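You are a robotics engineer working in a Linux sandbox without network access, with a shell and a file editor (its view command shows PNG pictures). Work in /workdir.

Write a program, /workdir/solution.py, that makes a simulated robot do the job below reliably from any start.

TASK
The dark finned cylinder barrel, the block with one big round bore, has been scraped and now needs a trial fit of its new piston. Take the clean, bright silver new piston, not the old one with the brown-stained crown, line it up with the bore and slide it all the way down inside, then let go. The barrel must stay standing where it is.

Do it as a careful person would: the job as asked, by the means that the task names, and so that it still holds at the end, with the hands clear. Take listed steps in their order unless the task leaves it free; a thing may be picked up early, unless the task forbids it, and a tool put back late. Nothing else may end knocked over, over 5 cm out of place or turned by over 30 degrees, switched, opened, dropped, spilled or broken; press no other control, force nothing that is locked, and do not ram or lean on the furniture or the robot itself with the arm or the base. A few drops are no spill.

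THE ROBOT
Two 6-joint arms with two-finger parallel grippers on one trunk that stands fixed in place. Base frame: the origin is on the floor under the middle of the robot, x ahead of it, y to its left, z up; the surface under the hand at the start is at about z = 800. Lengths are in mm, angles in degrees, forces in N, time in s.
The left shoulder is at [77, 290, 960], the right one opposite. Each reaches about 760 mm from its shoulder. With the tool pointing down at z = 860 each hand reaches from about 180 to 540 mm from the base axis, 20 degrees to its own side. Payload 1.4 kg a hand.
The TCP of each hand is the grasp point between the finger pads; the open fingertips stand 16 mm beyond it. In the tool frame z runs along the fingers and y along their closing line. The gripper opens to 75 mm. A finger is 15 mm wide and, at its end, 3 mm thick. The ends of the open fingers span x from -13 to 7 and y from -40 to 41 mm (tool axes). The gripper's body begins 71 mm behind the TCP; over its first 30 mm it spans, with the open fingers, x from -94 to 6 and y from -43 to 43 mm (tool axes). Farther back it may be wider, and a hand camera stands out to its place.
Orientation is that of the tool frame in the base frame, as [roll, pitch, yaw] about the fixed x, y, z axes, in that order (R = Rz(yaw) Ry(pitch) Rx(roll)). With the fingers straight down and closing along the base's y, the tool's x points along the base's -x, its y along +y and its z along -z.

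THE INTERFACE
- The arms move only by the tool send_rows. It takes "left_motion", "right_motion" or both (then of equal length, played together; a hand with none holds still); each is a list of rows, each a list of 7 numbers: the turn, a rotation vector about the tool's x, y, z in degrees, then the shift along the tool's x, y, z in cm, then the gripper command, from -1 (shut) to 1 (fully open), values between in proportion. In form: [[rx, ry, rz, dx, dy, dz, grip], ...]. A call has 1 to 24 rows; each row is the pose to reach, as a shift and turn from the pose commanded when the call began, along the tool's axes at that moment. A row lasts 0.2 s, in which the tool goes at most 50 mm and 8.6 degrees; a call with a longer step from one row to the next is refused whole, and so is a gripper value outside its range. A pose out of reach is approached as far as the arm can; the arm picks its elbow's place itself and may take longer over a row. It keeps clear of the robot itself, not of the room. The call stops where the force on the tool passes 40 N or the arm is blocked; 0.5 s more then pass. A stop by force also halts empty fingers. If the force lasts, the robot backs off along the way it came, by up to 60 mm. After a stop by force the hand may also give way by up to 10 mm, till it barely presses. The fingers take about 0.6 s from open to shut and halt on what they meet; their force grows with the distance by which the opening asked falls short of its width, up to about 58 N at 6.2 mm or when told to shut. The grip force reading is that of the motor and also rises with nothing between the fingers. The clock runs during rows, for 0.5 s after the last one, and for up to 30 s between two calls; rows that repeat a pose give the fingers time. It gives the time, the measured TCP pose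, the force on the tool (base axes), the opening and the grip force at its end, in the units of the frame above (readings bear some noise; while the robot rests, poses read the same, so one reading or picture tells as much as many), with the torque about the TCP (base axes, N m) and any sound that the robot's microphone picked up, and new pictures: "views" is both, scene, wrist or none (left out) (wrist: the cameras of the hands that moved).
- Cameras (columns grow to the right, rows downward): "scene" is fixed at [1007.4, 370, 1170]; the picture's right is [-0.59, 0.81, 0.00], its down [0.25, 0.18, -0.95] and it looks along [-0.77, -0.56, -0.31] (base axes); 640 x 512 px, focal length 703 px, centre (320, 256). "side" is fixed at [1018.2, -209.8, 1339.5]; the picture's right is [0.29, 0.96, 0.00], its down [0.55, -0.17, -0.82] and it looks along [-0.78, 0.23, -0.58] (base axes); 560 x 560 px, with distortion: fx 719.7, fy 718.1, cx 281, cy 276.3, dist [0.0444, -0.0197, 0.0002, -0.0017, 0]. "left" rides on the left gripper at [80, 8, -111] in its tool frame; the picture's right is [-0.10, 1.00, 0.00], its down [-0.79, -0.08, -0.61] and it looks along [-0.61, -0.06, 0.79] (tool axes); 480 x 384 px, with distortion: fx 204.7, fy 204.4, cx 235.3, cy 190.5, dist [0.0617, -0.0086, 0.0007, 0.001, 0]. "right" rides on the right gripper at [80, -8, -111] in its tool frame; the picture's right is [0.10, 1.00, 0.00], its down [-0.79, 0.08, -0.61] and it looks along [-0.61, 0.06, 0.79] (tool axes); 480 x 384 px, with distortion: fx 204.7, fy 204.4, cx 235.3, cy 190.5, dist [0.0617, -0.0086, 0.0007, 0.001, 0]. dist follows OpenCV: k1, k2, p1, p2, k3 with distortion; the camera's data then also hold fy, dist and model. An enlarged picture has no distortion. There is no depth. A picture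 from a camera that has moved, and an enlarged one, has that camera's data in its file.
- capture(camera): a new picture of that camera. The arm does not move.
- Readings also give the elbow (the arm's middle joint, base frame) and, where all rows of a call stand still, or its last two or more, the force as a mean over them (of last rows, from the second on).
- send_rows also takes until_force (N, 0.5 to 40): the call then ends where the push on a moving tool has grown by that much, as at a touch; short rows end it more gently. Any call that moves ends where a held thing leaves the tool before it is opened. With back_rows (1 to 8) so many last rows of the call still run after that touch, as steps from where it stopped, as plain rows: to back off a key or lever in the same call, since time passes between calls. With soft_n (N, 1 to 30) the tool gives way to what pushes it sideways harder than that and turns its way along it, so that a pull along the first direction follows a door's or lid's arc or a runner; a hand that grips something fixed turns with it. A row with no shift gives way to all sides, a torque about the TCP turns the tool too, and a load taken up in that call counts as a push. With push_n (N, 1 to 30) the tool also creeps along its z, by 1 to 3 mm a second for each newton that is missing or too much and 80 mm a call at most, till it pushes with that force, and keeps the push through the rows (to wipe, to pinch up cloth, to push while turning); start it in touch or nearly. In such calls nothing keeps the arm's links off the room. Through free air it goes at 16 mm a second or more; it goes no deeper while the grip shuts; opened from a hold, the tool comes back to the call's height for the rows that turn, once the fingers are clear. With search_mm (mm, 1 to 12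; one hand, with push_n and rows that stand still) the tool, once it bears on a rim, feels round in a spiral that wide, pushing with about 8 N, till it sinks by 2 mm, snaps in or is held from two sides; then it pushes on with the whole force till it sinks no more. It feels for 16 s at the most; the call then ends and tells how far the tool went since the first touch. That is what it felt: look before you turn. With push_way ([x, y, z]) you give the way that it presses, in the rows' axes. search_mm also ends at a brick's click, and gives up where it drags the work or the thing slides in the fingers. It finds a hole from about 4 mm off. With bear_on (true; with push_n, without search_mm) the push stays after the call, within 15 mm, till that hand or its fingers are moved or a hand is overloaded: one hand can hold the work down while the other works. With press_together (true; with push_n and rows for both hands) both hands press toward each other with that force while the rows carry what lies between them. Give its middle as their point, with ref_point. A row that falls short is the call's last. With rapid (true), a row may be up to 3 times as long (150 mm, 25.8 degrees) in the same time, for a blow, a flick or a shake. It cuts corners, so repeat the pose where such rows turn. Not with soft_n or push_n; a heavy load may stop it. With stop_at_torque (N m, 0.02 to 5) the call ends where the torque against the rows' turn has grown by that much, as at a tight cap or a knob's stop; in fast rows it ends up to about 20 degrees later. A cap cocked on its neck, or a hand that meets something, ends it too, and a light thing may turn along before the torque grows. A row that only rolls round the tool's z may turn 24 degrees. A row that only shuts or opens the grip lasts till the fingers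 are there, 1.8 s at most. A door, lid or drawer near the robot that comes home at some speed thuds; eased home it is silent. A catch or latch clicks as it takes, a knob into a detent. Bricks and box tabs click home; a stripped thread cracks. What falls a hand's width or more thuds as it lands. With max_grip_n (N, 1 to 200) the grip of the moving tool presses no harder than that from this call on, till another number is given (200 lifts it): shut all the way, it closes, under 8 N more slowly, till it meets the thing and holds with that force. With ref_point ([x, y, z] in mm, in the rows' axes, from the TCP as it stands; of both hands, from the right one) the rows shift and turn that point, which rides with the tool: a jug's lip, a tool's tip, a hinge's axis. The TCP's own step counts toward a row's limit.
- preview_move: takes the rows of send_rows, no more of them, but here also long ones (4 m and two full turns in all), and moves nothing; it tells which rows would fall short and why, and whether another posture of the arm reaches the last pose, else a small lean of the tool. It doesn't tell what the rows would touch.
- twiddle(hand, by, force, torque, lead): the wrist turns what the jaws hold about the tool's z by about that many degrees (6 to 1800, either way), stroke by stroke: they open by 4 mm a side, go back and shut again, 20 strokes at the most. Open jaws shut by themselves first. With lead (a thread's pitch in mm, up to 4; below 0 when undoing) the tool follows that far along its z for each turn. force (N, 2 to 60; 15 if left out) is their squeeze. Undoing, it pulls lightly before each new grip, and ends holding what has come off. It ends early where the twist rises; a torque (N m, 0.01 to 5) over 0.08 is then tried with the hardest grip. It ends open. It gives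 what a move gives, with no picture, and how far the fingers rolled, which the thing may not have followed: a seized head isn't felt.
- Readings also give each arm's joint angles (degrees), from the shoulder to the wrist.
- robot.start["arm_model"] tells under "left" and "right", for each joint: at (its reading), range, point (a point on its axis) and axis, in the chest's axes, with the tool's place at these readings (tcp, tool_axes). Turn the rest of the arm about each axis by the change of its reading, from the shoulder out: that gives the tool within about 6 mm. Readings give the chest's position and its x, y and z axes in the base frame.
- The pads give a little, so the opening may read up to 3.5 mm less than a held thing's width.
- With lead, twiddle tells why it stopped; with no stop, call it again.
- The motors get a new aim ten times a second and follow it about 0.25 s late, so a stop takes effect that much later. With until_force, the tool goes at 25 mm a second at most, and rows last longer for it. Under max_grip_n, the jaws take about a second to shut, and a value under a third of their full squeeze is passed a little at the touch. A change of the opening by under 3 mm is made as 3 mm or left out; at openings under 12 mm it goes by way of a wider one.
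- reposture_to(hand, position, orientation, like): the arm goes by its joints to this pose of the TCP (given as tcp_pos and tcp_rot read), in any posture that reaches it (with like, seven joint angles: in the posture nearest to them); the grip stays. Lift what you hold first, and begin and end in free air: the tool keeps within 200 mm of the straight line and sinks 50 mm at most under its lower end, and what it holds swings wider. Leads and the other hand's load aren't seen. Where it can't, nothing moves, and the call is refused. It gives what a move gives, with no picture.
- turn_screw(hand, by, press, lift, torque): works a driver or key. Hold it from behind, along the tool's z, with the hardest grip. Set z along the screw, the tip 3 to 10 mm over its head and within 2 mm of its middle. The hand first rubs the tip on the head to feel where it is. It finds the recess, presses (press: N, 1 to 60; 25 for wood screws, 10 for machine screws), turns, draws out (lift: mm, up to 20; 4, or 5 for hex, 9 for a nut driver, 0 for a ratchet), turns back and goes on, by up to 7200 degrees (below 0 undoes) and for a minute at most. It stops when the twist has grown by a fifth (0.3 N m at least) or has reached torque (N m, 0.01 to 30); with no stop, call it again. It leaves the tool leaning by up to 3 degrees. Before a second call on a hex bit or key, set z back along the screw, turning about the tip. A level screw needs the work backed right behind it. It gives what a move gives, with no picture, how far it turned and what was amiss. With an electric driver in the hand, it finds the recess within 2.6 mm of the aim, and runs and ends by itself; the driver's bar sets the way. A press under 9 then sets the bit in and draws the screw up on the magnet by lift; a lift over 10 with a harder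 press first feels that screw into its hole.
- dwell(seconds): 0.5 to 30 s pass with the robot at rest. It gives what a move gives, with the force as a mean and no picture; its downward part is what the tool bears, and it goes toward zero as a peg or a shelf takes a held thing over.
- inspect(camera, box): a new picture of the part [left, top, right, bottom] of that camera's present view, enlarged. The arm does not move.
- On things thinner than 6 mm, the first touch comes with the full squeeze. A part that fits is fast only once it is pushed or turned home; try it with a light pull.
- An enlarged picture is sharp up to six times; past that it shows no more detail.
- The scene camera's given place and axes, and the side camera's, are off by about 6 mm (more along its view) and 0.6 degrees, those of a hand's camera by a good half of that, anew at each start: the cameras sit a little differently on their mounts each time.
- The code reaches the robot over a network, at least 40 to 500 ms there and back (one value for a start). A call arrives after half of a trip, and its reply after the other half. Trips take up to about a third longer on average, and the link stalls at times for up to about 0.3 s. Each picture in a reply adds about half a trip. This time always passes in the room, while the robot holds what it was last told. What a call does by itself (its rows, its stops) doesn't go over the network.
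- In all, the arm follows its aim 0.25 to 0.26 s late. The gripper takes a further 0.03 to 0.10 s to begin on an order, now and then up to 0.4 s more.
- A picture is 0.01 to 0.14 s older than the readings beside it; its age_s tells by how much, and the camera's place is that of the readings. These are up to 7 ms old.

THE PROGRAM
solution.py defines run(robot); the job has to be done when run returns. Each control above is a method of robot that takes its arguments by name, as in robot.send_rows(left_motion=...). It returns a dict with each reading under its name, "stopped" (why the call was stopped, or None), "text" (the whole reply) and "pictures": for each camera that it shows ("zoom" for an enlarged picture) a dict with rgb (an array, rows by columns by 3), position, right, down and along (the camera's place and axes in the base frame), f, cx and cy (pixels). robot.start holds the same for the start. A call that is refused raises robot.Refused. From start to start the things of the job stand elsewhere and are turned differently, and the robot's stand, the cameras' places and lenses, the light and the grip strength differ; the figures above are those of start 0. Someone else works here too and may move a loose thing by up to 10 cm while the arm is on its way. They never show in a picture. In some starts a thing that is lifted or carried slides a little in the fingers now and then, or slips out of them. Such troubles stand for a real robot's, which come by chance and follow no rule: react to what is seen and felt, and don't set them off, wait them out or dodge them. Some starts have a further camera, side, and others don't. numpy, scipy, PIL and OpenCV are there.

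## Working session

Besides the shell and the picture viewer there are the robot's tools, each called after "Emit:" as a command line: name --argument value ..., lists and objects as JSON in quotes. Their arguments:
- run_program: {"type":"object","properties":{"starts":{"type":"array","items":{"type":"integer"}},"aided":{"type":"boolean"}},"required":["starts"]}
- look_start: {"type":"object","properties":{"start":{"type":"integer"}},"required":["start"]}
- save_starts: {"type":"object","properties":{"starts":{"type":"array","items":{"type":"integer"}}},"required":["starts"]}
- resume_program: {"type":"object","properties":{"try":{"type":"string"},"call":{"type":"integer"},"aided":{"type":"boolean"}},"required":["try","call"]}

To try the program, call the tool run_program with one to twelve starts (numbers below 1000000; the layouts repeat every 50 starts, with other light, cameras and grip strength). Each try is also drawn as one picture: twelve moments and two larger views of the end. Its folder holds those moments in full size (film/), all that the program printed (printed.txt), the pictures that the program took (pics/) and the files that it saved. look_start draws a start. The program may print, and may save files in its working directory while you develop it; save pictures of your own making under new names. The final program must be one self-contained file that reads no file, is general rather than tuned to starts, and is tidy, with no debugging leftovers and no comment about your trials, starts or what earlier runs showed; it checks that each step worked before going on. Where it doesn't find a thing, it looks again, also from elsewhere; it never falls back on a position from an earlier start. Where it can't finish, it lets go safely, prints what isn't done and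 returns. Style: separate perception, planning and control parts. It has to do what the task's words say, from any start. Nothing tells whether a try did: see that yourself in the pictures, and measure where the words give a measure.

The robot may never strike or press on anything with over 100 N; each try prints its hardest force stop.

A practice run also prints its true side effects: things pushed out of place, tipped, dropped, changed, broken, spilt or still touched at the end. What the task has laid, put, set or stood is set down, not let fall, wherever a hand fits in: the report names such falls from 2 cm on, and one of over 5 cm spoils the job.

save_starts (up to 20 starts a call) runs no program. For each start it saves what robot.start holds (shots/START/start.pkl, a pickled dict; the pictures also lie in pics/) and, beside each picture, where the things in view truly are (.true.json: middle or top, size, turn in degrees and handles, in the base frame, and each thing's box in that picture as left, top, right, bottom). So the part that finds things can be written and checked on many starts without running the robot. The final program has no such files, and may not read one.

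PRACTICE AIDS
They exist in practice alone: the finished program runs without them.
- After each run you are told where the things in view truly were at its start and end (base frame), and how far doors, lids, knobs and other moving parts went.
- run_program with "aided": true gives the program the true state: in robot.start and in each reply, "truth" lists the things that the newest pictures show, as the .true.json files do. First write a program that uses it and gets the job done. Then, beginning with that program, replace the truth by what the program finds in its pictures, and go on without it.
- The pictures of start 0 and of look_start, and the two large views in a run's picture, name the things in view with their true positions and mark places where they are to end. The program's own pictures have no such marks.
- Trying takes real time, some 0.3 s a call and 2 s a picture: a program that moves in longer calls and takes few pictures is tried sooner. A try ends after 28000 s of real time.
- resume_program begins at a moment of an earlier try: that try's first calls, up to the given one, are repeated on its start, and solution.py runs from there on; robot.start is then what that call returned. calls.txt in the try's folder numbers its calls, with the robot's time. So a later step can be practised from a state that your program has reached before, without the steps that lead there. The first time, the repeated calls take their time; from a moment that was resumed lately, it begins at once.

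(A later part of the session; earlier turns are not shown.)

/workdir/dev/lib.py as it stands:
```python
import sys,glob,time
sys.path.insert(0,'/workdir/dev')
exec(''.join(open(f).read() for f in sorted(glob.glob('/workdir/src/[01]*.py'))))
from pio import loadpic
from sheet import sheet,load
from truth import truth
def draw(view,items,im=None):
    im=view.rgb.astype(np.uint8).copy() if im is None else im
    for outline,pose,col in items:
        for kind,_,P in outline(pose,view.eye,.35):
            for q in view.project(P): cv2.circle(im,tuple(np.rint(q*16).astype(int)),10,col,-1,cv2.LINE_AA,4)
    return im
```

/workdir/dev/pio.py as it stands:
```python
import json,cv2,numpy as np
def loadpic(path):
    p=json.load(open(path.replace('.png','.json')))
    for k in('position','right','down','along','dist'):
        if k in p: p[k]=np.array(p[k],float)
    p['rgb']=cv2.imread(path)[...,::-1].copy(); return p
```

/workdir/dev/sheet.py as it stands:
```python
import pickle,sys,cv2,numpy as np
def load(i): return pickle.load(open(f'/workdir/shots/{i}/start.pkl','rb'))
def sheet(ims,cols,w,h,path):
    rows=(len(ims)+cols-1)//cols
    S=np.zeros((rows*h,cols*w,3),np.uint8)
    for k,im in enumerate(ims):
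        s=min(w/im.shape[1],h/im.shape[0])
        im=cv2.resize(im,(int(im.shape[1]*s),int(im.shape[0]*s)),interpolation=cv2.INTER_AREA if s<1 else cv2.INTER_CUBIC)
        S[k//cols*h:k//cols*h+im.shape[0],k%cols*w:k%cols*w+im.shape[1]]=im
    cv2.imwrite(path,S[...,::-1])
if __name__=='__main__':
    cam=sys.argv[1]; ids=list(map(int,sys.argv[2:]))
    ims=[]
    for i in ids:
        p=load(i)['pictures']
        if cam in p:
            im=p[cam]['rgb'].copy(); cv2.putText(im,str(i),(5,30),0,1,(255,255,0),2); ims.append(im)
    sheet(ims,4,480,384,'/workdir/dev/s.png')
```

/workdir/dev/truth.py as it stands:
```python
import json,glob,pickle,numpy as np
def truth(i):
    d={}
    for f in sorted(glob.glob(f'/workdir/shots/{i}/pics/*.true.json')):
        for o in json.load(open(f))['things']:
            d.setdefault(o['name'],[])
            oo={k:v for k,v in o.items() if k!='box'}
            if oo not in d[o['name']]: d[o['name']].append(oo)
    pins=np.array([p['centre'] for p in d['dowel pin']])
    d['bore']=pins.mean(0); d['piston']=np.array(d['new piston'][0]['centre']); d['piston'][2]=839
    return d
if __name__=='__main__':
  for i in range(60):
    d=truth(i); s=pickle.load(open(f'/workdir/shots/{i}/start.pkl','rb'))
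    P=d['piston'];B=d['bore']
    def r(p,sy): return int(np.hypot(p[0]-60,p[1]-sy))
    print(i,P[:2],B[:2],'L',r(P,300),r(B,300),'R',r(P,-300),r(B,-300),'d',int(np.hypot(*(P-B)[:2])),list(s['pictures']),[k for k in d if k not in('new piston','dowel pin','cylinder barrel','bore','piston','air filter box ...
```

```bash
cd /workdir && cat src/20_planning.py src/30_hand.py
```

```text
# ------------------------------------------------------------------ planning

TIP_CORNER = np.array([5.3, 0.0, 16.0])     # the fingertips' lowest corner, in tool axes
GRIP_DEPTH = 16.0                           # how far that corner lies under the crown
GRIP_BEYOND = 2.5                           # and how far past the piston's axis
HOVER_GAP = 22.0                            # between the skirt and the deck on arrival
ENTRY_TILT = 7.0
TRAVEL_Z = 965.0
BARREL_REACH = 72.0                         # the fins' farthest corner from the bore's axis
HAND_HULL = np.array([[x, side * y, z] for side in (-1, 1) for x, y, z in
                      ((5, 42, 16), (5, 50, -20), (5, 68, -55), (-40, 68, -60), (95, 25, -115))])


def tool_rot(azimuth, tilt):
    """Fingers leaning `tilt` from straight down toward `azimuth`, closing level."""
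    return Rotation.from_euler("xyz", [180.0, tilt, azimuth + 180.0], degrees=True).as_matrix()


def grip_pos(crown, rot):
    """Where the TCP is while the fingers hold an upright piston with its crown at that place."""
    return crown + GRIP_BEYOND * unit(flat(rot[:, 2])) - GRIP_DEPTH * UP - rot @ TIP_CORNER


def standoff(rot):
    """From the grip back to the place from which the hand looks at the piston."""
    return 55.0 * UP - 45.0 * unit(flat(rot[:, 2]))


def hover_crown(bore):
    return bore + (PISTON_HEIGHT + HOVER_GAP) * UP


class ArmModel:
    """An arm's kinematics."""

    def __init__(self, start, name):
        model = start["arm_model"][name]
        chest, axes = np.array(start["chest position"]), np.array(start["chest axes"])
        joints = [k for k, axis in enumerate(model["axis"]) if any(axis)]
        self.zero = np.array(model["at"])[joints]
        self.limits = np.array(model["range"])[joints].T
        self.points = chest + np.array(model["point"])[joints] @ axes
        self.axes = unit(np.array(model["axis"])[joints] @ axes)
        self.pos = chest + np.array(model["tcp"]) @ axes
        self.rot = (np.array(model["tool_axes"]) @ axes).T

    def azimuth(self, point):
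        away = point - self.points[0]
        return np.degrees(np.arctan2(away[1], away[0]))

    def forward(self, angles):
        """The tool's place and axes, and their change per degree of each joint."""
        rot, shift, points, axes = np.eye(3), np.zeros(3), [], []
        for point, axis, turn in zip(self.points, self.axes,
                                     turn_matrix(self.axes * (angles - self.zero)[:, None])):
            points.append(rot @ point + shift)
            axes.append(rot @ axis)
            shift, rot = shift + rot @ (point - turn @ point), rot @ turn
        pos = rot @ self.pos + shift
        return pos, rot @ self.rot, np.hstack([np.radians(np.cross(axes, pos - points)), axes]).T

    def elbow_bend(self, pos, rot):
        """How far the elbow is bent at that pose; None if the pose is out of reach."""
        angles = self.zero
        for _ in range(40):
            at_pos, at_rot, slopes = self.forward(angles)
            miss = np.r_[pos - at_pos, turn_vector(rot @ at_rot.T)]
            if np.abs(miss).max() < 0.3:
                return angles[2]
            step = np.linalg.solve(slopes.T @ slopes + 1e-3 * np.eye(6), slopes.T @ miss)
            angles = np.clip(angles + step / max(1.0, np.abs(step).max() / 20), *self.limits)
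        return None


@dataclass
class Plan:
    hand: str
    tilt: float
    azimuth: float
    cost: float

    @property
    def rot(self):
        return tool_rot(self.azimuth, self.tilt)


def barrel_clearance(crown, rot, bore):
    """The least room between the barrel and the hand as it comes in to grip."""
    hull = grip_pos(crown, rot) + HAND_HULL @ rot.T
    hull = np.vstack([hull + share * standoff(rot) for share in (0.0, 0.5, 1.0)])
    beside = np.linalg.norm(flat(hull - bore), axis=1) - BARREL_REACH
    return np.maximum(beside, hull[:, 2] - DECK_Z - 10).min()


def reach_cost(model, crown, rot):
    """A nearly straight arm makes fine moves badly."""
    bend = model.elbow_bend(grip_pos(crown, rot), rot)
    return np.inf if bend is None else max(0.0, 75.0 - bend) ** 2 / 40


def plan_grip(models, crown, bore):
    """The hand and the lean of its fingers that best serve both the grip and the fitting."""
    plans = []
    for name, model in models.items():
        for tilt in np.arange(46.0, 63.0, 2.0):
            cost = (tilt - 46) + reach_cost(model, hover_crown(bore),
                                            tool_rot(model.azimuth(bore), tilt - ENTRY_TILT))
            for swing in (0, -12, 12, -24, 24, -36, 36):
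                if cost + abs(swing) / 3 >= min([plan.cost for plan in plans], default=np.inf):
                    break
                azimuth = model.azimuth(crown) + swing
                rot = tool_rot(azimuth, tilt)
                crowding = max(0.0, 20.0 - barrel_clearance(crown, rot, bore)) ** 2 / 15
                plans.append(Plan(name, tilt, azimuth,
                                  cost + abs(swing) / 3 + crowding + reach_cost(model, crown, rot)))
    return min((plan for plan in plans if np.isfinite(plan.cost)), key=lambda plan: plan.cost,
               default=None)


# ------------------------------------------------------------------- control

OPENING = 75.0
GRIP_FORCE = 35.0


class Hand:
    """One arm with its gripper and camera.

    The tool truly leans some degrees from where it is read. `lean` holds what the camera has
    shown of that, and `rot` is the tool's orientation corrected by it.
    """

    def __init__(self, robot, name):
        self.robot, self.name = robot, name
        self.model = ArmModel(robot.start, name)
        self.lean = np.eye(3)
        self.grip = 1.0
        self.read(robot.start)
        self.aim_pos, self.aim_rot = self.pos, self.read_rot
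        camera = View(robot.start["pictures"][name])
        self.given_eye = (camera.eye - self.pos) @ self.rot
        self.camera = camera.placed(self.given_eye, camera.axes @ self.rot)
        self.camera_quality = 0.0

    @property
    def rot(self):
        return self.read_rot @ self.lean

    def read(self, reply):
        self.pos = np.array(reply[self.name + "_tcp_pos"], float)
        self.read_rot = Rotation.from_euler("xyz", reply[self.name + "_tcp_rot"],
                                            degrees=True).as_matrix()
        self.opening = reply[self.name + "_opening"]
        self.force = np.array(reply[self.name + "_contact_force"], float)

    def send(self, steps, **options):
        """Plays (shift, turn) steps, given in base axes from the present aim."""
        rows = [[*(turn @ self.aim_rot), *(shift @ self.aim_rot / 10), self.grip]
                for shift, turn in steps]
        reply = self.robot.send_rows(**{self.name + "_motion": np.array(rows).tolist()}, **options)
        self.read(reply)
        logreply(self, reply)
        shift, turn = steps[-1]
        if reply["stopped"] or "push_n" in options:
            self.aim_pos, self.aim_rot = self.pos, self.read_rot
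        else:
            self.aim_pos, self.aim_rot = self.aim_pos + shift, turn_matrix(turn) @ self.aim_rot
        return reply

    def move_by(self, shift, turn=np.zeros(3), stride=12.0, **options):
        """A move that eases in and out and ends at rest; `stride` is its mean mm to a row."""
        count = int(np.ceil(max(np.linalg.norm(shift), 6 * np.linalg.norm(turn)) / stride)) + 1
        shares = np.linspace(0, 1, min(count, 22) + 1)[1:]
        shares = np.r_[shares ** 2 * (3 - 2 * shares), 1, 1]
        return self.send([(shift * share, turn * share) for share in shares], **options)

    def travel(self, pos, rot, stride=25.0):
        """A long move; says whether it ran through."""
        turn = turn_vector(rot @ self.lean.T @ self.aim_rot.T)
        return not self.move_by(pos - self.aim_pos, turn, stride)["stopped"]

    def settle(self, pos, rot, tolerance=2.0, tries=3):
        """Corrects by the readings till the tool is there."""
        for _ in range(tries):
            shift, turn = pos - self.pos, turn_vector(rot @ self.rot.T)
            if np.linalg.norm(shift) < tolerance and np.linalg.norm(turn) < 1.0:
                break
            self.move_by(shift, turn)

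    def set_opening(self, opening):
        self.grip = 2 * opening / OPENING - 1
        return self.send([(np.zeros(3), np.zeros(3))] * 2, max_grip_n=GRIP_FORCE)

    def mounted(self, view):
        return view.placed(self.pos + self.rot @ self.camera.eye, self.camera.axes @ self.rot.T)

    def steady_view(self, take):
        """Takes a picture, anew if the arm was still moving, and updates the readings by it."""
        for _ in range(3):
            view, before = View(take()), self.pos
            self.read_rot = Rotation.from_matrix(view.axes.T @ self.camera.axes).as_matrix()
            self.pos = view.eye - self.read_rot @ self.given_eye
            if np.linalg.norm(self.pos - before) < 1.0:
                break
            log('   unsteady', (self.pos - before).round(1))
            self.read(self.robot.dwell(seconds=0.5))
        return self.mounted(view)

    def picture(self):
        return self.steady_view(lambda: self.robot.capture(camera=self.name)["pictures"][self.name])

    def close_up(self, point, span):
        box = self.mounted(self.camera).box_round(point, span)
        if box is None:
            return None
        return self.steady_view(
            lambda: self.robot.inspect(camera=self.name, box=box)["pictures"]["zoom"])

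    def calibrate_camera(self):
        """Corrects the camera's place on the hand by where it sees the open fingertips."""
        if self.camera_quality < FAIR_FIT:
            view = self.close_up(self.pos + self.rot @ TIP_CORNER, 95)
            tcp = find_fingers(view, self.pos, self.rot, self.opening)
            log('fingers', ((tcp.centre - self.pos) @ self.rot).round(1), round(tcp.quality, 2))
            if tcp.quality > max(self.camera_quality, 0.25):
                self.camera.eye = self.camera.eye - (tcp.centre - self.pos) @ self.rot
                self.camera_quality = tcp.quality

    def level_by(self, upright, *others):
        """Corrects the lean by a thing known to be upright; gives the things corrected too."""
        turn = turn_matrix(turn_between(upright.axis, UP))
        self.lean = self.read_rot.T @ turn @ self.rot
        return [Round(self.pos + turn @ (thing.centre - self.pos), turn @ thing.axis, thing.quality)
                for thing in (upright, *others)]

    def to_tool(self, thing):
        return Round((thing.centre - self.pos) @ self.rot, thing.axis @ self.rot, thing.quality)

    def from_tool(self, thing):
        return Round(self.pos + self.rot @ thing.centre, self.rot @ thing.axis, thing.quality)
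```

```bash
cd /workdir && cat dev/e4.py dev/e5.py dev/m10.py; cat dev/vv.py
```

```text
import time
def log(*a): print(*a)
def logreply(h,r):
    extra=[l for l in r['text'].split('\n') if l and not l.startswith(('left','right','chest','t:'))]
    if extra or r['stopped']: log('   REPLY t',r['t'],r['stopped'],extra,'pos',h.pos.round(1),'open',h.opening,'F',h.force)
def fmt(t): return f'{t.centre.round(1)} {np.degrees(t.axis[:2]).round(1)} q{t.quality:.2f}'
SAVED=[]
def keep(tag,view,**kw):
    import pickle
    SAVED.append(dict(tag=tag,rgb=view.rgb.astype(np.uint8),eye=view.eye,axes=view.axes,focal=view.focal,middle=view.middle,lens=view.lens,
        **{k:((v.centre,v.axis,v.quality) if isinstance(v,Round) else v) for k,v in kw.items()}))
def dump():
    import pickle; pickle.dump(SAVED,open('views.pkl','wb'))
def tell(robot,cam='scene'):
    r=robot.capture(camera=cam)
    for o in r.get('truth',[]):
        if o['name'] in('new piston','cylinder barrel'): print('   truth',o['name'],o['centre'],'tilt',o['tilt'],'yaw',o['yaw'])
def survey(robot,scores,finder,height,tag):
    out=[]
    for cam in('side','scene'):
        if cam not in robot.start['pictures']: continue
        view=View(robot.start['pictures'][cam])
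        for pl in Placer(view,scores,np.array([570,0,height]),1.5).best(bench_grid(height),UP,3):
            z=View(robot.inspect(camera=cam,box=view.box_round(pl.centre-(15*UP if height<850 else 0),100))['pictures']['zoom'])
            f=finder(z,pl,10,2); log(tag,cam,fmt(f)); keep('survey_'+tag+'_'+cam,z,**{tag:f})
            if f.quality>FAIR_FIT:
                ray=unit(f.centre-z.eye); out.append(f.centre+0.5*ray*(height-f.centre[2])/ray[2]); break
    p=out[0]; p[2]=height; return p
def upto_hover(robot):
    hands={n:Hand(robot,n) for n in('left','right')}
    P=survey(robot,piston_scores,find_piston,CROWN_Z,'piston'); B=survey(robot,bore_scores,find_bore,DECK_Z,'bore')
    plan=plan_grip({n:h.model for n,h in hands.items()},P,B); log(plan)
    h=hands[plan.hand]; o=hands['left' if plan.hand=='right' else 'right']
    h.calibrate_camera()
    o.travel(np.array([250,420 if o.name=='left' else -420,1010.]),tool_rot(0,0))
    R=plan.rot; look=grip_pos(P,R)+standoff(R)
    over=look-60*unit(flat(R[:,2])); over[2]=TRAVEL_Z
    h.travel(over,R); h.travel(look,R,20); h.calibrate_camera()
    pis=Round(P,UP); spread,sway=35,7
    for stage in (1,.35,0,0,0):
        if stage!=1:
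            h.settle(grip_pos(pis.centre,R)+stage*standoff(R),R,1.5 if stage==0 else 4)
        v=h.close_up(pis.centre-18*UP,70+2*spread); t=time.time(); pis=find_piston(v,pis,spread,sway); keep('approach',v,piston=pis)
        log('approach',stage,fmt(pis),round(time.time()-t,1)); pis,=h.level_by(pis); spread,sway=8,3
        err=grip_pos(pis.centre,R)-h.pos; log('   err',err.round(1),turn_vector(R@h.rot.T).round(1),'lean',turn_vector(h.lean).round(1))
        if stage==0 and np.linalg.norm(err)<2.5: break
    held=h.to_tool(pis); r=h.set_opening(0); log('opening',h.opening,r[h.name+'_finger_force'],'held',fmt(held))
    def see_held():
        g=h.from_tool(held); v=h.close_up(g.centre-18*UP,85); f=find_piston(v,g,8,4); keep('held',v,piston=f); return h.to_tool(f)
    held=see_held(); log('held',fmt(held))
    Rb=tool_rot(h.model.azimuth(B),plan.tilt); hov=grip_pos(hover_crown(B),Rb)
    up=h.pos-30*unit(flat(R[:,2])); up[2]=TRAVEL_Z
    h.travel(up,R,20); held=see_held(); log('held',fmt(held)); tell(robot)
    if h.opening<45: raise SystemExit
    hov[2]=TRAVEL_Z; h.travel(hov,tool_rot(h.model.azimuth(B),plan.tilt-ENTRY_TILT),20)
    return h,held,Round(B,UP)
def measure(h,held,bore,spread=6,sway=3,tag='fit'):
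    g=h.from_tool(held); v=h.close_up((g.centre+bore.centre)/2-4*UP,np.linalg.norm(g.centre-bore.centre)+45+2*spread); t=time.time()
    pis=find_piston(v,g,6,3); bore=find_bore(v,bore,spread,sway,pis); keep(tag,v,piston=pis,bore=bore)
    held=h.to_tool(pis); bore,pis=h.level_by(bore,pis)
    u=unit(flat(h.rot[:,2])); M=np.array([u,np.cross(UP,u),UP])
    off=pis.centre-PISTON_HEIGHT*pis.axis-bore.centre
    log(tag,'off uvz',(M@off).round(2),'tilt',np.degrees(M@pis.axis)[:2].round(1),f'q {pis.quality:.2f} {bore.quality:.2f} bore',bore.centre.round(1),'held',held.centre.round(1),'F',(M@h.force).round(0),round(time.time()-t,1))
    return held,bore,pis,off
def fixed_views(robot,bore,tag):
    for cam in('side','scene'):
        if cam not in robot.start['pictures']: continue
        view=View(robot.start['pictures'][cam]); b=[s['bore'] for s in SAVED if s['tag']=='survey_bore_'+cam][-1]
        z=View(robot.inspect(camera=cam,box=view.box_round(b[0]+20*UP,110))['pictures']['zoom']); keep(tag+'_'+cam,z,bore=b)
def align(h,held,bore,gap,tries=5,tol=.6):
    for k in range(tries):
        held,bore,pis,off=measure(h,held,bore)
        turn=turn_between(pis.axis,UP); foot=pis.centre-PISTON_HEIGHT*pis.axis
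        if np.linalg.norm(off[:2])<tol and np.linalg.norm(turn)<1 and abs(off[2]-gap)<4: break
        T=turn_matrix(turn); h.settle(bore.centre+gap*UP+T@(h.pos-foot),T@h.rot,tol,2)
    return held,bore,pis,off
import pickle,os
TRACE=[]
_lr=logreply
def logreply(h,r):
    _lr(h,r); TRACE.append(dict(t=r['t'],name=h.name,pos=h.pos,rot=h.read_rot,q=r[h.name+'_joint angles'],F=h.force,T=r[h.name+'_wrist_torque'],prev_aim=(h.aim_pos,h.aim_rot),stopped=r['stopped'])); h.t=r['t']
_dump=dump
def dump():
    _dump(); pickle.dump(TRACE,open('trace.pkl','wb'))
def checkpoint(name,h,held,bore):
    d={k:v for k,v in h.__dict__.items() if k not in('robot','model','camera')}
    pickle.dump(dict(h=d,model=h.model.__dict__,camera=h.camera.__dict__,held=held.__dict__,bore=bore.__dict__,saved=[s for s in SAVED if s['tag'].startswith('survey')]),open(f'ck_{name}.pkl','wb')); log('checkpoint',name,'t',h.t)
def restore(robot,path):
    d=pickle.load(open('/workdir/runs/'+path,'rb'))
    def mk(c,dd):
        o=c.__new__(c); o.__dict__.update(dd); return o
    h=mk(Hand,d['h']); h.robot=robot; h.model=mk(ArmModel,d['model']); h.camera=mk(View,d['camera']); SAVED.extend(d['saved'])
    p=h.pos; h.read(robot.start); log('restored; differs by',(h.pos-p).round(1))
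    return h,mk(Round,d['held']),mk(Round,d['bore'])
np.set_printoptions(linewidth=200,suppress=True,precision=2)
def frame(h):
    u=unit(flat(h.rot[:,2])); return np.array([u,np.cross(UP,u),UP])
def state(h,held,bore,tag):
    p=h.from_tool(held); M=frame(h); off=M@(p.centre-PISTON_HEIGHT*p.axis-bore.centre)
    a=Round(h.aim_pos+h.aim_rot@h.lean@held.centre,h.aim_rot@h.lean@held.axis)
    log(tag,'t',h.t,'off',off.round(1),'tilt',np.degrees(M@p.axis)[:2].round(1),'aim',(M@(a.centre-PISTON_HEIGHT*a.axis-bore.centre)).round(1),np.degrees(M@a.axis)[:2].round(1),'F',(M@h.force).round(0)); return off
def about_foot(h,held,shift,turn):
    p=h.from_tool(held); foot=p.centre-PISTON_HEIGHT*p.axis
    return shift+(turn_matrix(turn)-np.eye(3))@(h.pos-foot)
def align2(h,held,bore,target,tilt,tries=5,tol=.8):
    for k in range(tries):
        held,bore,pis,off=measure(h,held,bore); M=frame(h)
        axis=unit(UP+np.tan(np.radians(tilt))*M[0]); turn=turn_between(pis.axis,axis); miss=target-M@off
        if np.linalg.norm(miss[:2])<tol and np.linalg.norm(turn)<1.5 and abs(miss[2])<5: break
        if abs(miss[2])<5: miss[2]=0
        h.move_by(about_foot(h,held,miss@M,turn),turn,stride=4)
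    return held,bore
def see_held(h,held):
    g=h.from_tool(held); v=h.close_up(g.centre-22*UP,95); f=find_piston(v,g,8,4); keep('held',v,piston=f); f=h.to_tool(f); log('   held',fmt(f)); return f
def insert(robot,h,held,bore,short=3,tilt=7,side=0):
    held,bore=align2(h,held,bore,np.array([-short,side,15.]),tilt); M=frame(h); checkpoint('c',h,held,bore)
    off=state(h,held,bore,'ready'); h.move_by((5-off[2])*UP,stride=3); off=state(h,held,bore,'low'); stalls=0
    for k in range(12):
        z=off[2]; h.move_by(-3*UP,stride=1.5); off=state(h,held,bore,'down')
        stalls=stalls+1 if off[2]<1.5 and z-off[2]<1 else 0
        if stalls>=2 or off[2]<-4: break
    see_held(h,held); tell(robot)
    p=h.from_tool(held); turn=turn_between(p.axis,UP)/4
    for k in range(4):
        h.move_by(about_foot(h,held,-1*UP,turn),turn,stride=1); off=state(h,held,bore,'turn')
    see_held(h,held); tell(robot)
    for k in range(6):
        if off[2]<-16: break
        h.move_by(-4*UP,stride=2); off=state(h,held,bore,'in')
    see_held(h,held); fixed_views(robot,bore,'down'); tell(robot)
    if off[2]<-5:
        r=h.set_opening(62); tell(robot); robot.dwell(seconds=2); tell(robot)
        h.move_by(60*UP); tell(robot); fixed_views(robot,bore,'end'); keep('end',h.picture())
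def watch(h,held,bore,tag):
    g=h.from_tool(held); v=h.close_up((g.centre+bore.centre)/2-4*UP,np.linalg.norm(g.centre-bore.centre)+50)
    pis=find_piston(v,h.from_tool(held),6,3); b=fit(v,bore_outline,Round(bore.centre,UP),piston_mask(v,pis),sway=.2,slack=2); keep(tag,v,piston=pis,bore=b)
    held=h.to_tool(pis); M=frame(h); off=M@(pis.centre-PISTON_HEIGHT*pis.axis-b.centre)
    log(tag,'SEEN off',off.round(1),'tilt',np.degrees(M@pis.axis)[:2].round(1),f'q {pis.quality:.2f} {b.quality:.2f} bore moved',(M@(b.centre-bore.centre)).round(1),'held',held.centre.round(1),np.degrees(held.axis[:2]).round(1))
    return held,b,pis,off
def insert(robot,h,held,bore,short=4.5,tilt=7,side=0):
    M=frame(h); axis=unit(UP+np.tan(np.radians(tilt))*M[0]); pis=h.from_tool(held); off=state(h,held,bore,'start')
    for gap in(26,19,12,12,12):
        turn=turn_between(pis.axis,axis); miss=np.array([-short,side,gap])-off
        if gap==12 and np.linalg.norm(miss[:2])<1.2 and abs(miss[2])<4: break
        if gap<26: turn*=0; miss[2]=min(miss[2],0) if off[2]>8 else miss[2]
        h.move_by(about_foot(h,held,miss@M,turn),turn,stride=4); held,b,pis,off=watch(h,held,bore,'hover')
        if b.quality>FAIR_FIT: bore=Round(b.centre,UP)
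    checkpoint('c',h,held,bore); tell(robot)
    h.move_by((2-off[2])*UP,stride=3); off=state(h,held,bore,'low'); stalls=0
    for k in range(12):
        z=off[2]; h.move_by(-3*UP,stride=1.5); off=state(h,held,bore,'down')
        stalls=stalls+1 if off[2]<3 and z-off[2]<1 else 0
        if stalls>=3 or off[2]<-4: break
    watch(h,held,bore,'down'); tell(robot)
    p=h.from_tool(held); turn=turn_between(p.axis,UP)/4
    for k in range(4):
        h.move_by(about_foot(h,held,-1*UP,turn),turn,stride=2); off=state(h,held,bore,'turn')
    watch(h,held,bore,'turned'); tell(robot)
    for k in range(6):
        if off[2]<-14: break
        h.move_by(-4*UP,stride=2); off=state(h,held,bore,'in')
    watch(h,held,bore,'in'); fixed_views(robot,bore,'down'); tell(robot)
    if off[2]<-5:
        r=h.set_opening(57); tell(robot); robot.dwell(seconds=2); tell(robot)
        h.move_by(60*UP); tell(robot); fixed_views(robot,bore,'end'); keep('end',h.picture())
def run(robot):
  try:
    h,held,bore=upto_hover(robot)
    held,bore,pis,off=measure(h,held,bore,30,4); checkpoint('a',h,held,bore)
    insert(robot,h,held,bore)
  except SystemExit: log('gave up')
  finally: dump()
# vv.py run tagprefix [cols]: overlay saved fits
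exec(open('/workdir/dev/lib.py').read())
import pickle
def mkview(s):
    v=View.__new__(View); v.rgb=s['rgb'].astype(np.float32); v.eye=s['eye']; v.axes=s['axes']; v.focal=s['focal']; v.middle=s['middle']; v.lens=s['lens']; v.size=np.array(v.rgb.shape[1::-1]); return v
def views(run): return pickle.load(open(glob.glob(f'/workdir/runs/{run}*')[0]+'/views.pkl','rb'))
if __name__=='__main__':
    ims=[]
    for k,s in enumerate(views(sys.argv[1])):
        if not any(s['tag'].startswith(t) for t in sys.argv[2].split(',')): continue
        v=mkview(s); items=[]
        if s.get('piston') is not None: items.append((piston_outline,Round(*s['piston']),(255,0,0)))
        if s.get('bore') is not None: items.append((bore_outline,Round(*s['bore']),(0,255,0)))
        im=draw(v,items); cv2.putText(im,f"{k} {s['tag']}",(5,18),0,.6,(255,255,0),1); ims.append(im)
        print(k,s['tag'],v.eye.round(1),[(n,s[n][0].round(1),np.degrees(s[n][1][:2]).round(1),round(s[n][2],2)) for n in('piston','bore') if s.get(n) is not None])
    if len(sys.argv)>4: ims=ims[slice(*map(int,sys.argv[4].split(':')))]
    sheet(ims[:12],int(sys.argv[3]) if len(sys.argv)>3 else 3,480,384,'/workdir/dev/s.png')
```

```bash
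cd /workdir && ls runs | tail -12; cat runs/017_start1/printed.txt; echo; cat runs/017_start6/printed.txt; cat runs/017_start1/calls.txt | tail -50; cat shots/1/*.true.json | head -60
```

```text
010_start3
011_start1
011_start6
011_start7
012_start1
013_start1
014_start1
015_start1
016_start1
016_start6
017_start1
017_start6
piston side [479.  -46.6 845.9] [0.4 0.4] q0.70
piston scene [500.6 -10.7 841.8] [-0.3 -0.1] q0.59
bore side [614.5 138.3 887.1] [0.3 0.3] q0.86
bore scene [628.9 164.  889.5] [-0.4 -0.1] q0.78
Plan(hand='left', tilt=np.float64(50.0), azimuth=np.float64(-39.315274977531374), cost=np.float64(5.933565835604811))
fingers [-2.  -0.2 -2.4] 0.59
approach 1 [490.2 -39.  852.8] [-1.3  2.8] q0.73 1.1
   err [ 47.4 -23.2 -42.5] [-3.  -1.6 -0.4] lean [-0.9  2.8  1.1]
approach 0.35 [491.2 -35.1 850.8] [-0.4  0.2] q0.74 0.1
   err [ 13.5  -7.4 -21.2] [-0.5 -0.4  0.3] lean [-0.8  3.2  1. ]
approach 0 [491.5 -35.9 850.4] [ 0.8 -0.5] q0.60 0.1
   err [-0.3  0.3 -0. ] [0.6 1.  0.1] lean [-0.9  2.3  1.1]
opening 49.2 33.2 held [-5.   0.   3.6] [-44.7   0.2] q0.60
held [-2.6  0.2  2.7] [-44.7   0.2] q0.62
held [-2.8 -0.4  2.9] [-44.6   0.6] q0.55
   truth new piston [466.0, -8.0, 918.0] tilt 4 yaw -72.0
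   truth cylinder barrel [629.0, 142.0, 844.0] tilt 0 yaw -149.0
fit off uvz [-20.34 -18.73  30.31] tilt [7.5 0.5] q 0.59 0.81 bore [626.7 149.6 898.1] held [-1.8 -0.   0.7] F [-7.  0. -3.] 0.8
checkpoint a t 41.9
start t 41.9 off [-20.3 -18.7  30.3] tilt [7.5 0.5] aim [-17.7 -15.2  29.9] [7.  0.7] F [-7.  0. -3.]
hover SEEN off [-5.7  1.8 24.2] tilt [7.1 0.1] q 0.59 0.82 bore moved [-0.2  0.3  0.1] held [-1.5  0.1  0.5] [-43.7   0.5]
hover SEEN off [-4.8  2.  22.8] tilt [7.  0.1] q 0.58 0.82 bore moved [ 0.1 -1.1 -0. ] held [-1.6  0.1  0.5] [-43.7   0.5]
hover SEEN off [-3.9  2.  11.2] tilt [6.5 0.1] q 0.54 0.78 bore moved [-0.1 -1.1  0. ] held [-1.7  0.1  0.4] [-43.4   0.5]
hover SEEN off [-3.4  1.6  9.3] tilt [7.9 0.2] q 0.57 0.76 bore moved [ 0.1 -0.9  0.2] held [-2.5 -0.2  2.2] [-44.3   0.6]
hover SEEN off [-5.2  1.1  7.6] tilt [6.7 0.2] q 0.58 0.71 bore moved [ 0.1 -0.4 -0. ] held [-1.8  0.2  0.4] [-43.4   0.7]
checkpoint c t 58.6
   truth new piston [626.0, 152.0, 914.0] tilt 9 yaw -49.0
   truth cylinder barrel [629.0, 142.0, 844.0] tilt 0 yaw -149.0
low t 62.3 off [-5.5  0.8  1.9] tilt [6.7 0.3] aim [-1.7 -0.7  3.8] [5.7 0.2] F [2. 0. 1.]
down t 64.1 off [-4.4  0.4  0.1] tilt [6.4 0.4] aim [-1.7 -0.7  0.8] [5.7 0.3] F [3. 0. 1.]
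down t 65.9 off [-2.7  0.  -0.5] tilt [6.  0.4] aim [-1.7 -0.7 -2.2] [5.7 0.3] F [2. 1. 1.]
down t 67.8 off [-2.4 -0.1 -1.9] tilt [5.7 0.4] aim [-1.7 -0.7 -5.2] [5.7 0.3] F [4. 1. 3.]
down t 69.6 off [-2.4  0.  -2.1] tilt [5.7 0.4] aim [-1.7 -0.7 -8.2] [5.7 0.3] F [6. 1. 4.]
down t 71.4 off [-2.2 -0.2 -2.4] tilt [5.6 0.4] aim [ -1.7  -0.7 -11.2] [5.7 0.3] F [4. 1. 6.]
down t 73.3 off [-2.1 -0.3 -2.5] tilt [5.2 0.2] aim [ -1.7  -0.7 -14.2] [5.7 0.2] F [3. 0. 6.]
down SEEN off [-2.  -0.2 -2.4] tilt [5.9 0.2] q 0.57 0.00 bore moved [0. 0. 0.] held [-1.9  0.1  0.8] [-43.8   0.7]
   truth new piston [628.0, 150.0, 905.0] tilt 8 yaw -49.0
   truth cylinder barrel [629.0, 142.0, 844.0] tilt 0 yaw -148.0
turn t 77.8 off [-2.1  0.2 -2.1] tilt [3.9 0.2] aim [ -1.7  -0.7 -15.2] [4.4 0.2] F [-1.  1.  5.]
turn t 80.1 off [-1.8 -0.2 -3. ] tilt [2.8 0.1] aim [ -1.8  -0.7 -16.2] [3.1 0.1] F [ 2. -1.  5.]
turn t 82.3 off [-0.  -0.3 -6.4] tilt [1.3 0.2] aim [ -1.7  -0.7 -17.2] [1.8 0.1] F [1. 1. 4.]
turn t 84.5 off [-1.7 -0.1 -6.7] tilt [-0.2  0. ] aim [ -1.8  -0.7 -18.2] [0.5 0.1] F [ 1. -0.  6.]
turned SEEN off [-2.6  0.2 -7.1] tilt [ 1.3 -0.2] q 0.55 0.00 bore moved [0. 0. 0.] held [-1.6  0.1  0.8] [-44.4   0.5]
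   truth new piston [627.0, 151.0, 900.0] tilt 2 yaw -49.0
   truth cylinder barrel [630.0, 142.0, 844.0] tilt 0 yaw -148.0
in t 88.9 off [-1.8  0.  -7.2] tilt [-0.2  0. ] aim [ -1.8  -0.7 -22.2] [0.5 0.1] F [-2.  0.  4.]
in t 90.7 off [-1.4 -0.  -7.6] tilt [-0.4 -0. ] aim [ -1.8  -0.7 -26.2] [0.5 0.1] F [-1.  1.  8.]
in t 92.5 off [-0.3 -0.  -7.5] tilt [-0.9 -0. ] aim [ -1.8  -0.7 -30.2] [0.5 0.1] F [1. 1. 8.]
in t 94.4 off [ 1.6  0.1 -7.5] tilt [-1.6 -0.1] aim [ -1.8  -0.7 -34.2] [0.5 0.1] F [-1. -0.  8.]
in t 96.2 off [ 2.9  0.8 -7.5] tilt [-2.  -0.1] aim [ -1.8  -0.7 -38.2] [0.5 0.1] F [-3.  1.  8.]
in t 98.1 off [ 4.5  0.2 -7.6] tilt [-2.5 -0.2] aim [ -1.8  -0.7 -42.2] [0.5 0.1] F [-4. -0.  9.]
in SEEN off [ 5.3 -0.3 -7.5] tilt [ 2.8 -0.5] q 0.49 0.02 bore moved [ 0.1 -0.2  0.2] held [-4.3 -0.8  3.9] [-46.7   0.5]
   truth new piston [632.0, 150.0, 901.0] tilt 4 yaw -48.0
   truth cylinder barrel [632.0, 141.0, 845.0] tilt 3 yaw -148.0
   truth new piston [627.0, 150.0, 900.0] tilt 2 yaw -49.0
   truth cylinder barrel [630.0, 141.0, 844.0] tilt 0 yaw -148.0
   truth new piston [627.0, 150.0, 900.0] tilt 2 yaw -49.0
   truth cylinder barrel [630.0, 141.0, 844.0] tilt 0 yaw -148.0
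   truth new piston [627.0, 150.0, 900.0] tilt 2 yaw -49.0
   truth cylinder barrel [630.0, 141.0, 844.0] tilt 0 yaw -148.0

piston side [ 417.5 -157.5  841. ] [-0.3 -0. ] q0.69
piston scene [ 417.6 -159.4  841.3] [-0.5 -0.2] q0.65
bore side [452.8  40.  887.8] [-0.3 -0.1] q0.83
bore scene [455.2  44.1 889.2] [-0.3 -0.2] q0.73
Plan(hand='left', tilt=np.float64(46.0), azimuth=np.float64(-52.1580000595466), cost=np.float64(0.0))
fingers [ 1.3  0.8 -0.8] 0.47
approach 1 [ 411.7 -170.8  854.4] [-3.3  1.4] q0.81 1.2
   err [ 21.6 -50.3 -43.7] [-1.7 -3.6 -0.5] lean [ 1.2  3.2 -1.2]
   unsteady [-0.5 -0.8  0.3]
   unsteady [-0.5 -0.8  0.4]
   unsteady [-0.6 -0.8  0.4]
approach 0.35 [ 409.1 -170.3  852.6] [-0.3 -0. ] q0.80 0.1
   err [  8.6 -13.5 -18.6] [ 0.3 -0.4  0.5] lean [ 1.4  3.3 -1.4]
approach 0 [ 408.4 -171.   853. ] [-0.1  0.4] q0.71 0.1
   err [ 1.  -0.2  1. ] [-0.3 -0.1  0. ] lean [ 1.3  3.7 -1.3]
opening 49.4 33.9 held [-5.7  0.7  2.9] [-41.    0.1] q0.71
held [-3.9  0.   1.2] [-40.7   0.5] q0.77
held [-3.6  0.1  0.3] [-39.9   0.5] q0.69
   truth new piston [390.0, -131.0, 915.0] tilt 2 yaw 162.0
   truth cylinder barrel [462.0, 47.0, 844.0] tilt 0 yaw -42.0
fit off uvz [-13.26   2.1   23.35] tilt [6.  0.5] q 0.78 0.86 bore [455.2  33.3 898.7] held [-3.5  0.   0.6] F [ 5. -0.  1.] 0.5
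checkpoint a t 34.8
start t 34.8 off [-13.3   2.1  23.3] tilt [6.  0.5] aim [-11.1   3.8  30.2] [4.9 0.7] F [ 5. -0.  1.]
hover SEEN off [-6.   3.  32.2] tilt [5.8 0.3] q 0.70 0.86 bore moved [-0.2 -1.7 -0.5] held [-3.6  0.1  0.5] [-40.1   0.4]
hover SEEN off [-4.6  2.1 23.6] tilt [5.7 0.2] q 0.73 0.86 bore moved [-0.2 -0.8  0.1] held [-3.4  0.1  0.1] [-40.1   0.4]
hover SEEN off [-3.8  0.4 12.1] tilt [5.7 0.1] q 0.71 0.82 bore moved [ 0.  -0.3 -0.1] held [-3.6  0.1  0.5] [-40.1   0.4]
checkpoint c t 41.6
   truth new piston [454.0, 41.0, 919.0] tilt 8 yaw -179.0
   truth cylinder barrel [462.0, 47.0, 844.0] tilt 0 yaw -42.0
low t 44.1 off [-3.1  0.2  1.5] tilt [ 5.8 -0. ] aim [-0.2 -0.6 -1.4] [5.4 0.1] F [-0.  1.  2.]
down t 45.7 off [-1.9  0.4 -1.2] tilt [ 5.6 -0.1] aim [-0.2 -0.6 -4.4] [5.4 0.1] F [-1.  0.  2.]
down t 47.3 off [-1.8  0.6 -1.8] tilt [ 5.5 -0.2] aim [-0.2 -0.6 -7.4] [5.4 0.1] F [2. 0. 4.]
down t 49.1 off [-1.8  0.7 -2.4] tilt [ 5.5 -0.2] aim [ -0.2  -0.6 -10.4] [5.4 0.1] F [2. 0. 6.]
down t 50.6 off [-1.6  0.7 -2.6] tilt [ 5.3 -0.2] aim [ -0.2  -0.6 -13.4] [5.4 0.1] F [1. 0. 6.]
down SEEN off [-1.1 -0.  -2. ] tilt [4.7 0.1] q 0.62 0.00 bore moved [0. 0. 0.] held [-3.8  0.   0.3] [-39.6   0.5]
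   truth new piston [456.0, 40.0, 905.0] tilt 7 yaw -179.0
   truth cylinder barrel [462.0, 47.0, 844.0] tilt 0 yaw -42.0
turn t 53.0 off [-0.9  0.5 -2.6] tilt [ 3.7 -0.1] aim [ -0.2  -0.6 -14.4] [4.1 0.1] F [1. 0. 6.]
turn t 55.0 off [-0.3  0.8 -2.7] tilt [ 2.5 -0.1] aim [ -0.2  -0.6 -15.4] [2.8 0.1] F [-0.  0.  6.]
turn t 57.0 off [ 0.6  0.8 -2.6] tilt [ 0.7 -0.1] aim [ -0.2  -0.6 -16.4] [1.5 0.1] F [-0. -1.  9.]
turn t 59.0 off [ 1.2  0.9 -2.5] tilt [-0.6  0.1] aim [ -0.2  -0.6 -17.4] [0.2 0.1] F [-1.  0.  8.]
turned SEEN off [-3.4  0.6 -2.2] tilt [6.4 0.1] q 0.53 0.00 bore moved [0. 0. 0.] held [-3.6  0.2  0.5] [-44.8   0.4]
   truth new piston [456.0, 40.0, 905.0] tilt 8 yaw -179.0
   truth cylinder barrel [462.0, 47.0, 844.0] tilt 0 yaw -42.0
in t 62.2 off [ 2.9  0.8 -2.5] tilt [-1.2  0.1] aim [ -0.2  -0.6 -21.4] [0.2 0.1] F [-2.  0.  8.]
in t 63.8 off [ 4.7  0.3 -2.6] tilt [-1.9  0.1] aim [ -0.2  -0.6 -25.4] [0.2 0.1] F [-3. -0.  8.]
in t 65.3 off [ 6.8  0.1 -2.6] tilt [-2.7  0.2] aim [ -0.2  -0.6 -29.4] [0.2 0.1] F [-4. -0.  8.]
in t 66.9 off [10.1  0.1 -2.6] tilt [-3.6  0.2] aim [ -0.2  -0.6 -33.4] [0.2 0.1] F [-5.  1.  9.]
in t 68.5 off [13.7 -0.5 -2.3] tilt [-4.6  0.2] aim [ -0.2  -0.6 -37.4] [0.2 0.1] F [-5.  1.  9.]
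in t 70.1 off [19.  -0.4 -2. ] tilt [-5.9  0.3] aim [ -0.2  -0.6 -41.4] [0.2 0.1] F [-4.  0.  9.]
in SEEN off [21.7  1.7 -0.3] tilt [-4.  -3.3] q 0.29 0.01 bore moved [ 0.  -0.2 -0. ] held [-7.2  0.1  2.5] [-41.3  -3.3]
   truth new piston [467.0, 32.0, 906.0] tilt 16 yaw -178.0
   truth cylinder barrel [467.0, 44.0, 847.0] tilt 7 yaw -43.0
16 35.5 s send_rows
17 35.9 s inspect
18 38.0 s capture
19 41.9 s send_rows
20 42.2 s inspect
21 46.0 s send_rows
22 46.3 s inspect
23 48.5 s send_rows
24 48.9 s inspect
25 52.3 s send_rows
26 52.6 s inspect
27 55.6 s send_rows
28 55.9 s inspect
29 58.6 s send_rows
30 58.9 s inspect
31 60.3 s capture
32 62.3 s send_rows
33 64.1 s send_rows
34 65.9 s send_rows
35 67.8 s send_rows
36 69.6 s send_rows
37 71.4 s send_rows
38 73.3 s send_rows
39 73.6 s inspect
40 75.4 s capture
41 77.8 s send_rows
42 80.1 s send_rows
43 82.3 s send_rows
44 84.5 s send_rows
45 84.9 s inspect
46 86.9 s capture
47 88.9 s send_rows
48 90.7 s send_rows
49 92.5 s send_rows
50 94.4 s send_rows
51 96.2 s send_rows
52 98.1 s send_rows
53 98.4 s inspect
54 100.8 s inspect
55 101.3 s inspect
56 101.8 s capture
57 104.1 s send_rows
58 104.5 s capture
59 107.5 s dwell
60 107.8 s capture
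61 110.4 s send_rows
62 110.8 s capture
63 111.2 s inspect
64 111.7 s inspect
65 112.2 s capturecat: 'shots/1/*.true.json': No such file or directory
```

```bash
cd /workdir && cat dev/lib.py; python dev/vv.py 017_start1 hover,down,turned,in,end 4; ls runs/017_start1 runs/017_start1/film
```

```text
import sys,glob,time
sys.path.insert(0,'/workdir/dev')
exec(''.join(open(f).read() for f in sorted(glob.glob('/workdir/src/[01]*.py'))))
from pio import loadpic
from sheet import sheet,load
from truth import truth
def draw(view,items,im=None):
    im=view.rgb.astype(np.uint8).copy() if im is None else im
    for outline,pose,col in items:
        for kind,_,P in outline(pose,view.eye,.35):
            for q in view.project(P): cv2.circle(im,tuple(np.rint(q*16).astype(int)),10,col,-1,cv2.LINE_AA,4)
    return im
10 hover [497.9 197.2 983.4] [('piston', array([626.1, 152. , 960.1]), array([ 6.9, -1.8]), 0.59), ('bore', array([626.5, 149.9, 898.2]), array([-0., -0.]), 0.82)]
11 hover [498.4 196.2 981.7] [('piston', array([626.7, 150.9, 958.7]), array([ 6.8, -1.8]), 0.58), ('bore', array([626.3, 148.9, 898.1]), array([-0., -0.]), 0.82)]
12 hover [498.6 195.2 969.7] [('piston', array([626.9, 149.8, 947.1]), array([ 6.2, -1.7]), 0.54), ('bore', array([625.9, 147.8, 898.1]), array([-0., -0.]), 0.78)]
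13 hover [498.3 194.4 968.8] [('piston', array([628.1, 148. , 945.3]), array([ 7.7, -2. ]), 0.57), ('bore', array([625.8, 146.9, 898.4]), array([-0., -0.]), 0.76)]
14 hover [497.2 193.7 967. ] [('piston', array([625.3, 147.9, 943.7]), array([ 6.5, -1.6]), 0.58), ('bore', array([625.7, 146.5, 898.4]), array([-0.,  0.]), 0.71)]
15 down [498.7 192.2 953.8] [('piston', array([627.5, 146. , 933.8]), array([ 5.7, -1.4]), 0.57), ('bore', array([625.7, 146.5, 898.4]), array([0., 0.]), 0.0)]
16 turned [494.2 193.5 936.5] [('piston', array([624.1, 147. , 929.3]), array([ 1.2, -0.6]), 0.55), ('bore', array([625.7, 146.5, 898.4]), array([0., 0.]), 0.0)]
17 in [498.7 192.2 930.6] [('piston', array([632.5, 143.7, 929. ]), array([ 2.6, -1.2]), 0.49), ('bore', array([625.7, 146.3, 898.6]), array([-0., -0.]), 0.02)]
18 down_side [   8.3 -672.7 1890.4] [('bore', array([614.5, 138.3, 887.1]), array([0.3, 0.3]), 0.86)]
19 down_scene [1279.2  653.8 1288. ] [('bore', array([628.9, 164. , 889.5]), array([-0.4, -0.1]), 0.78)]
20 end_side [   8.3 -672.7 1890.4] [('bore', array([614.5, 138.3, 887.1]), array([0.3, 0.3]), 0.86)]
21 end_scene [1279.2  653.8 1288. ] [('bore', array([628.9, 164. , 889.5]), array([-0.4, -0.1]), 0.78)]
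22 end [491.9 193.4 947.9] []
runs/017_start1:
calls.txt
ck_a.pkl
ck_c.pkl
film
film.png
pics
printed.txt
solution.py
trace.pkl
views.pkl

runs/017_start1/film:
00_0s.png
01_13s.png
02_27s.png
03_38s.png
04_52s.png
05_60s.png
06_71s.png
07_82s.png
08_93s.png
09_102s.png
10_108s.png
11_113s.png
```

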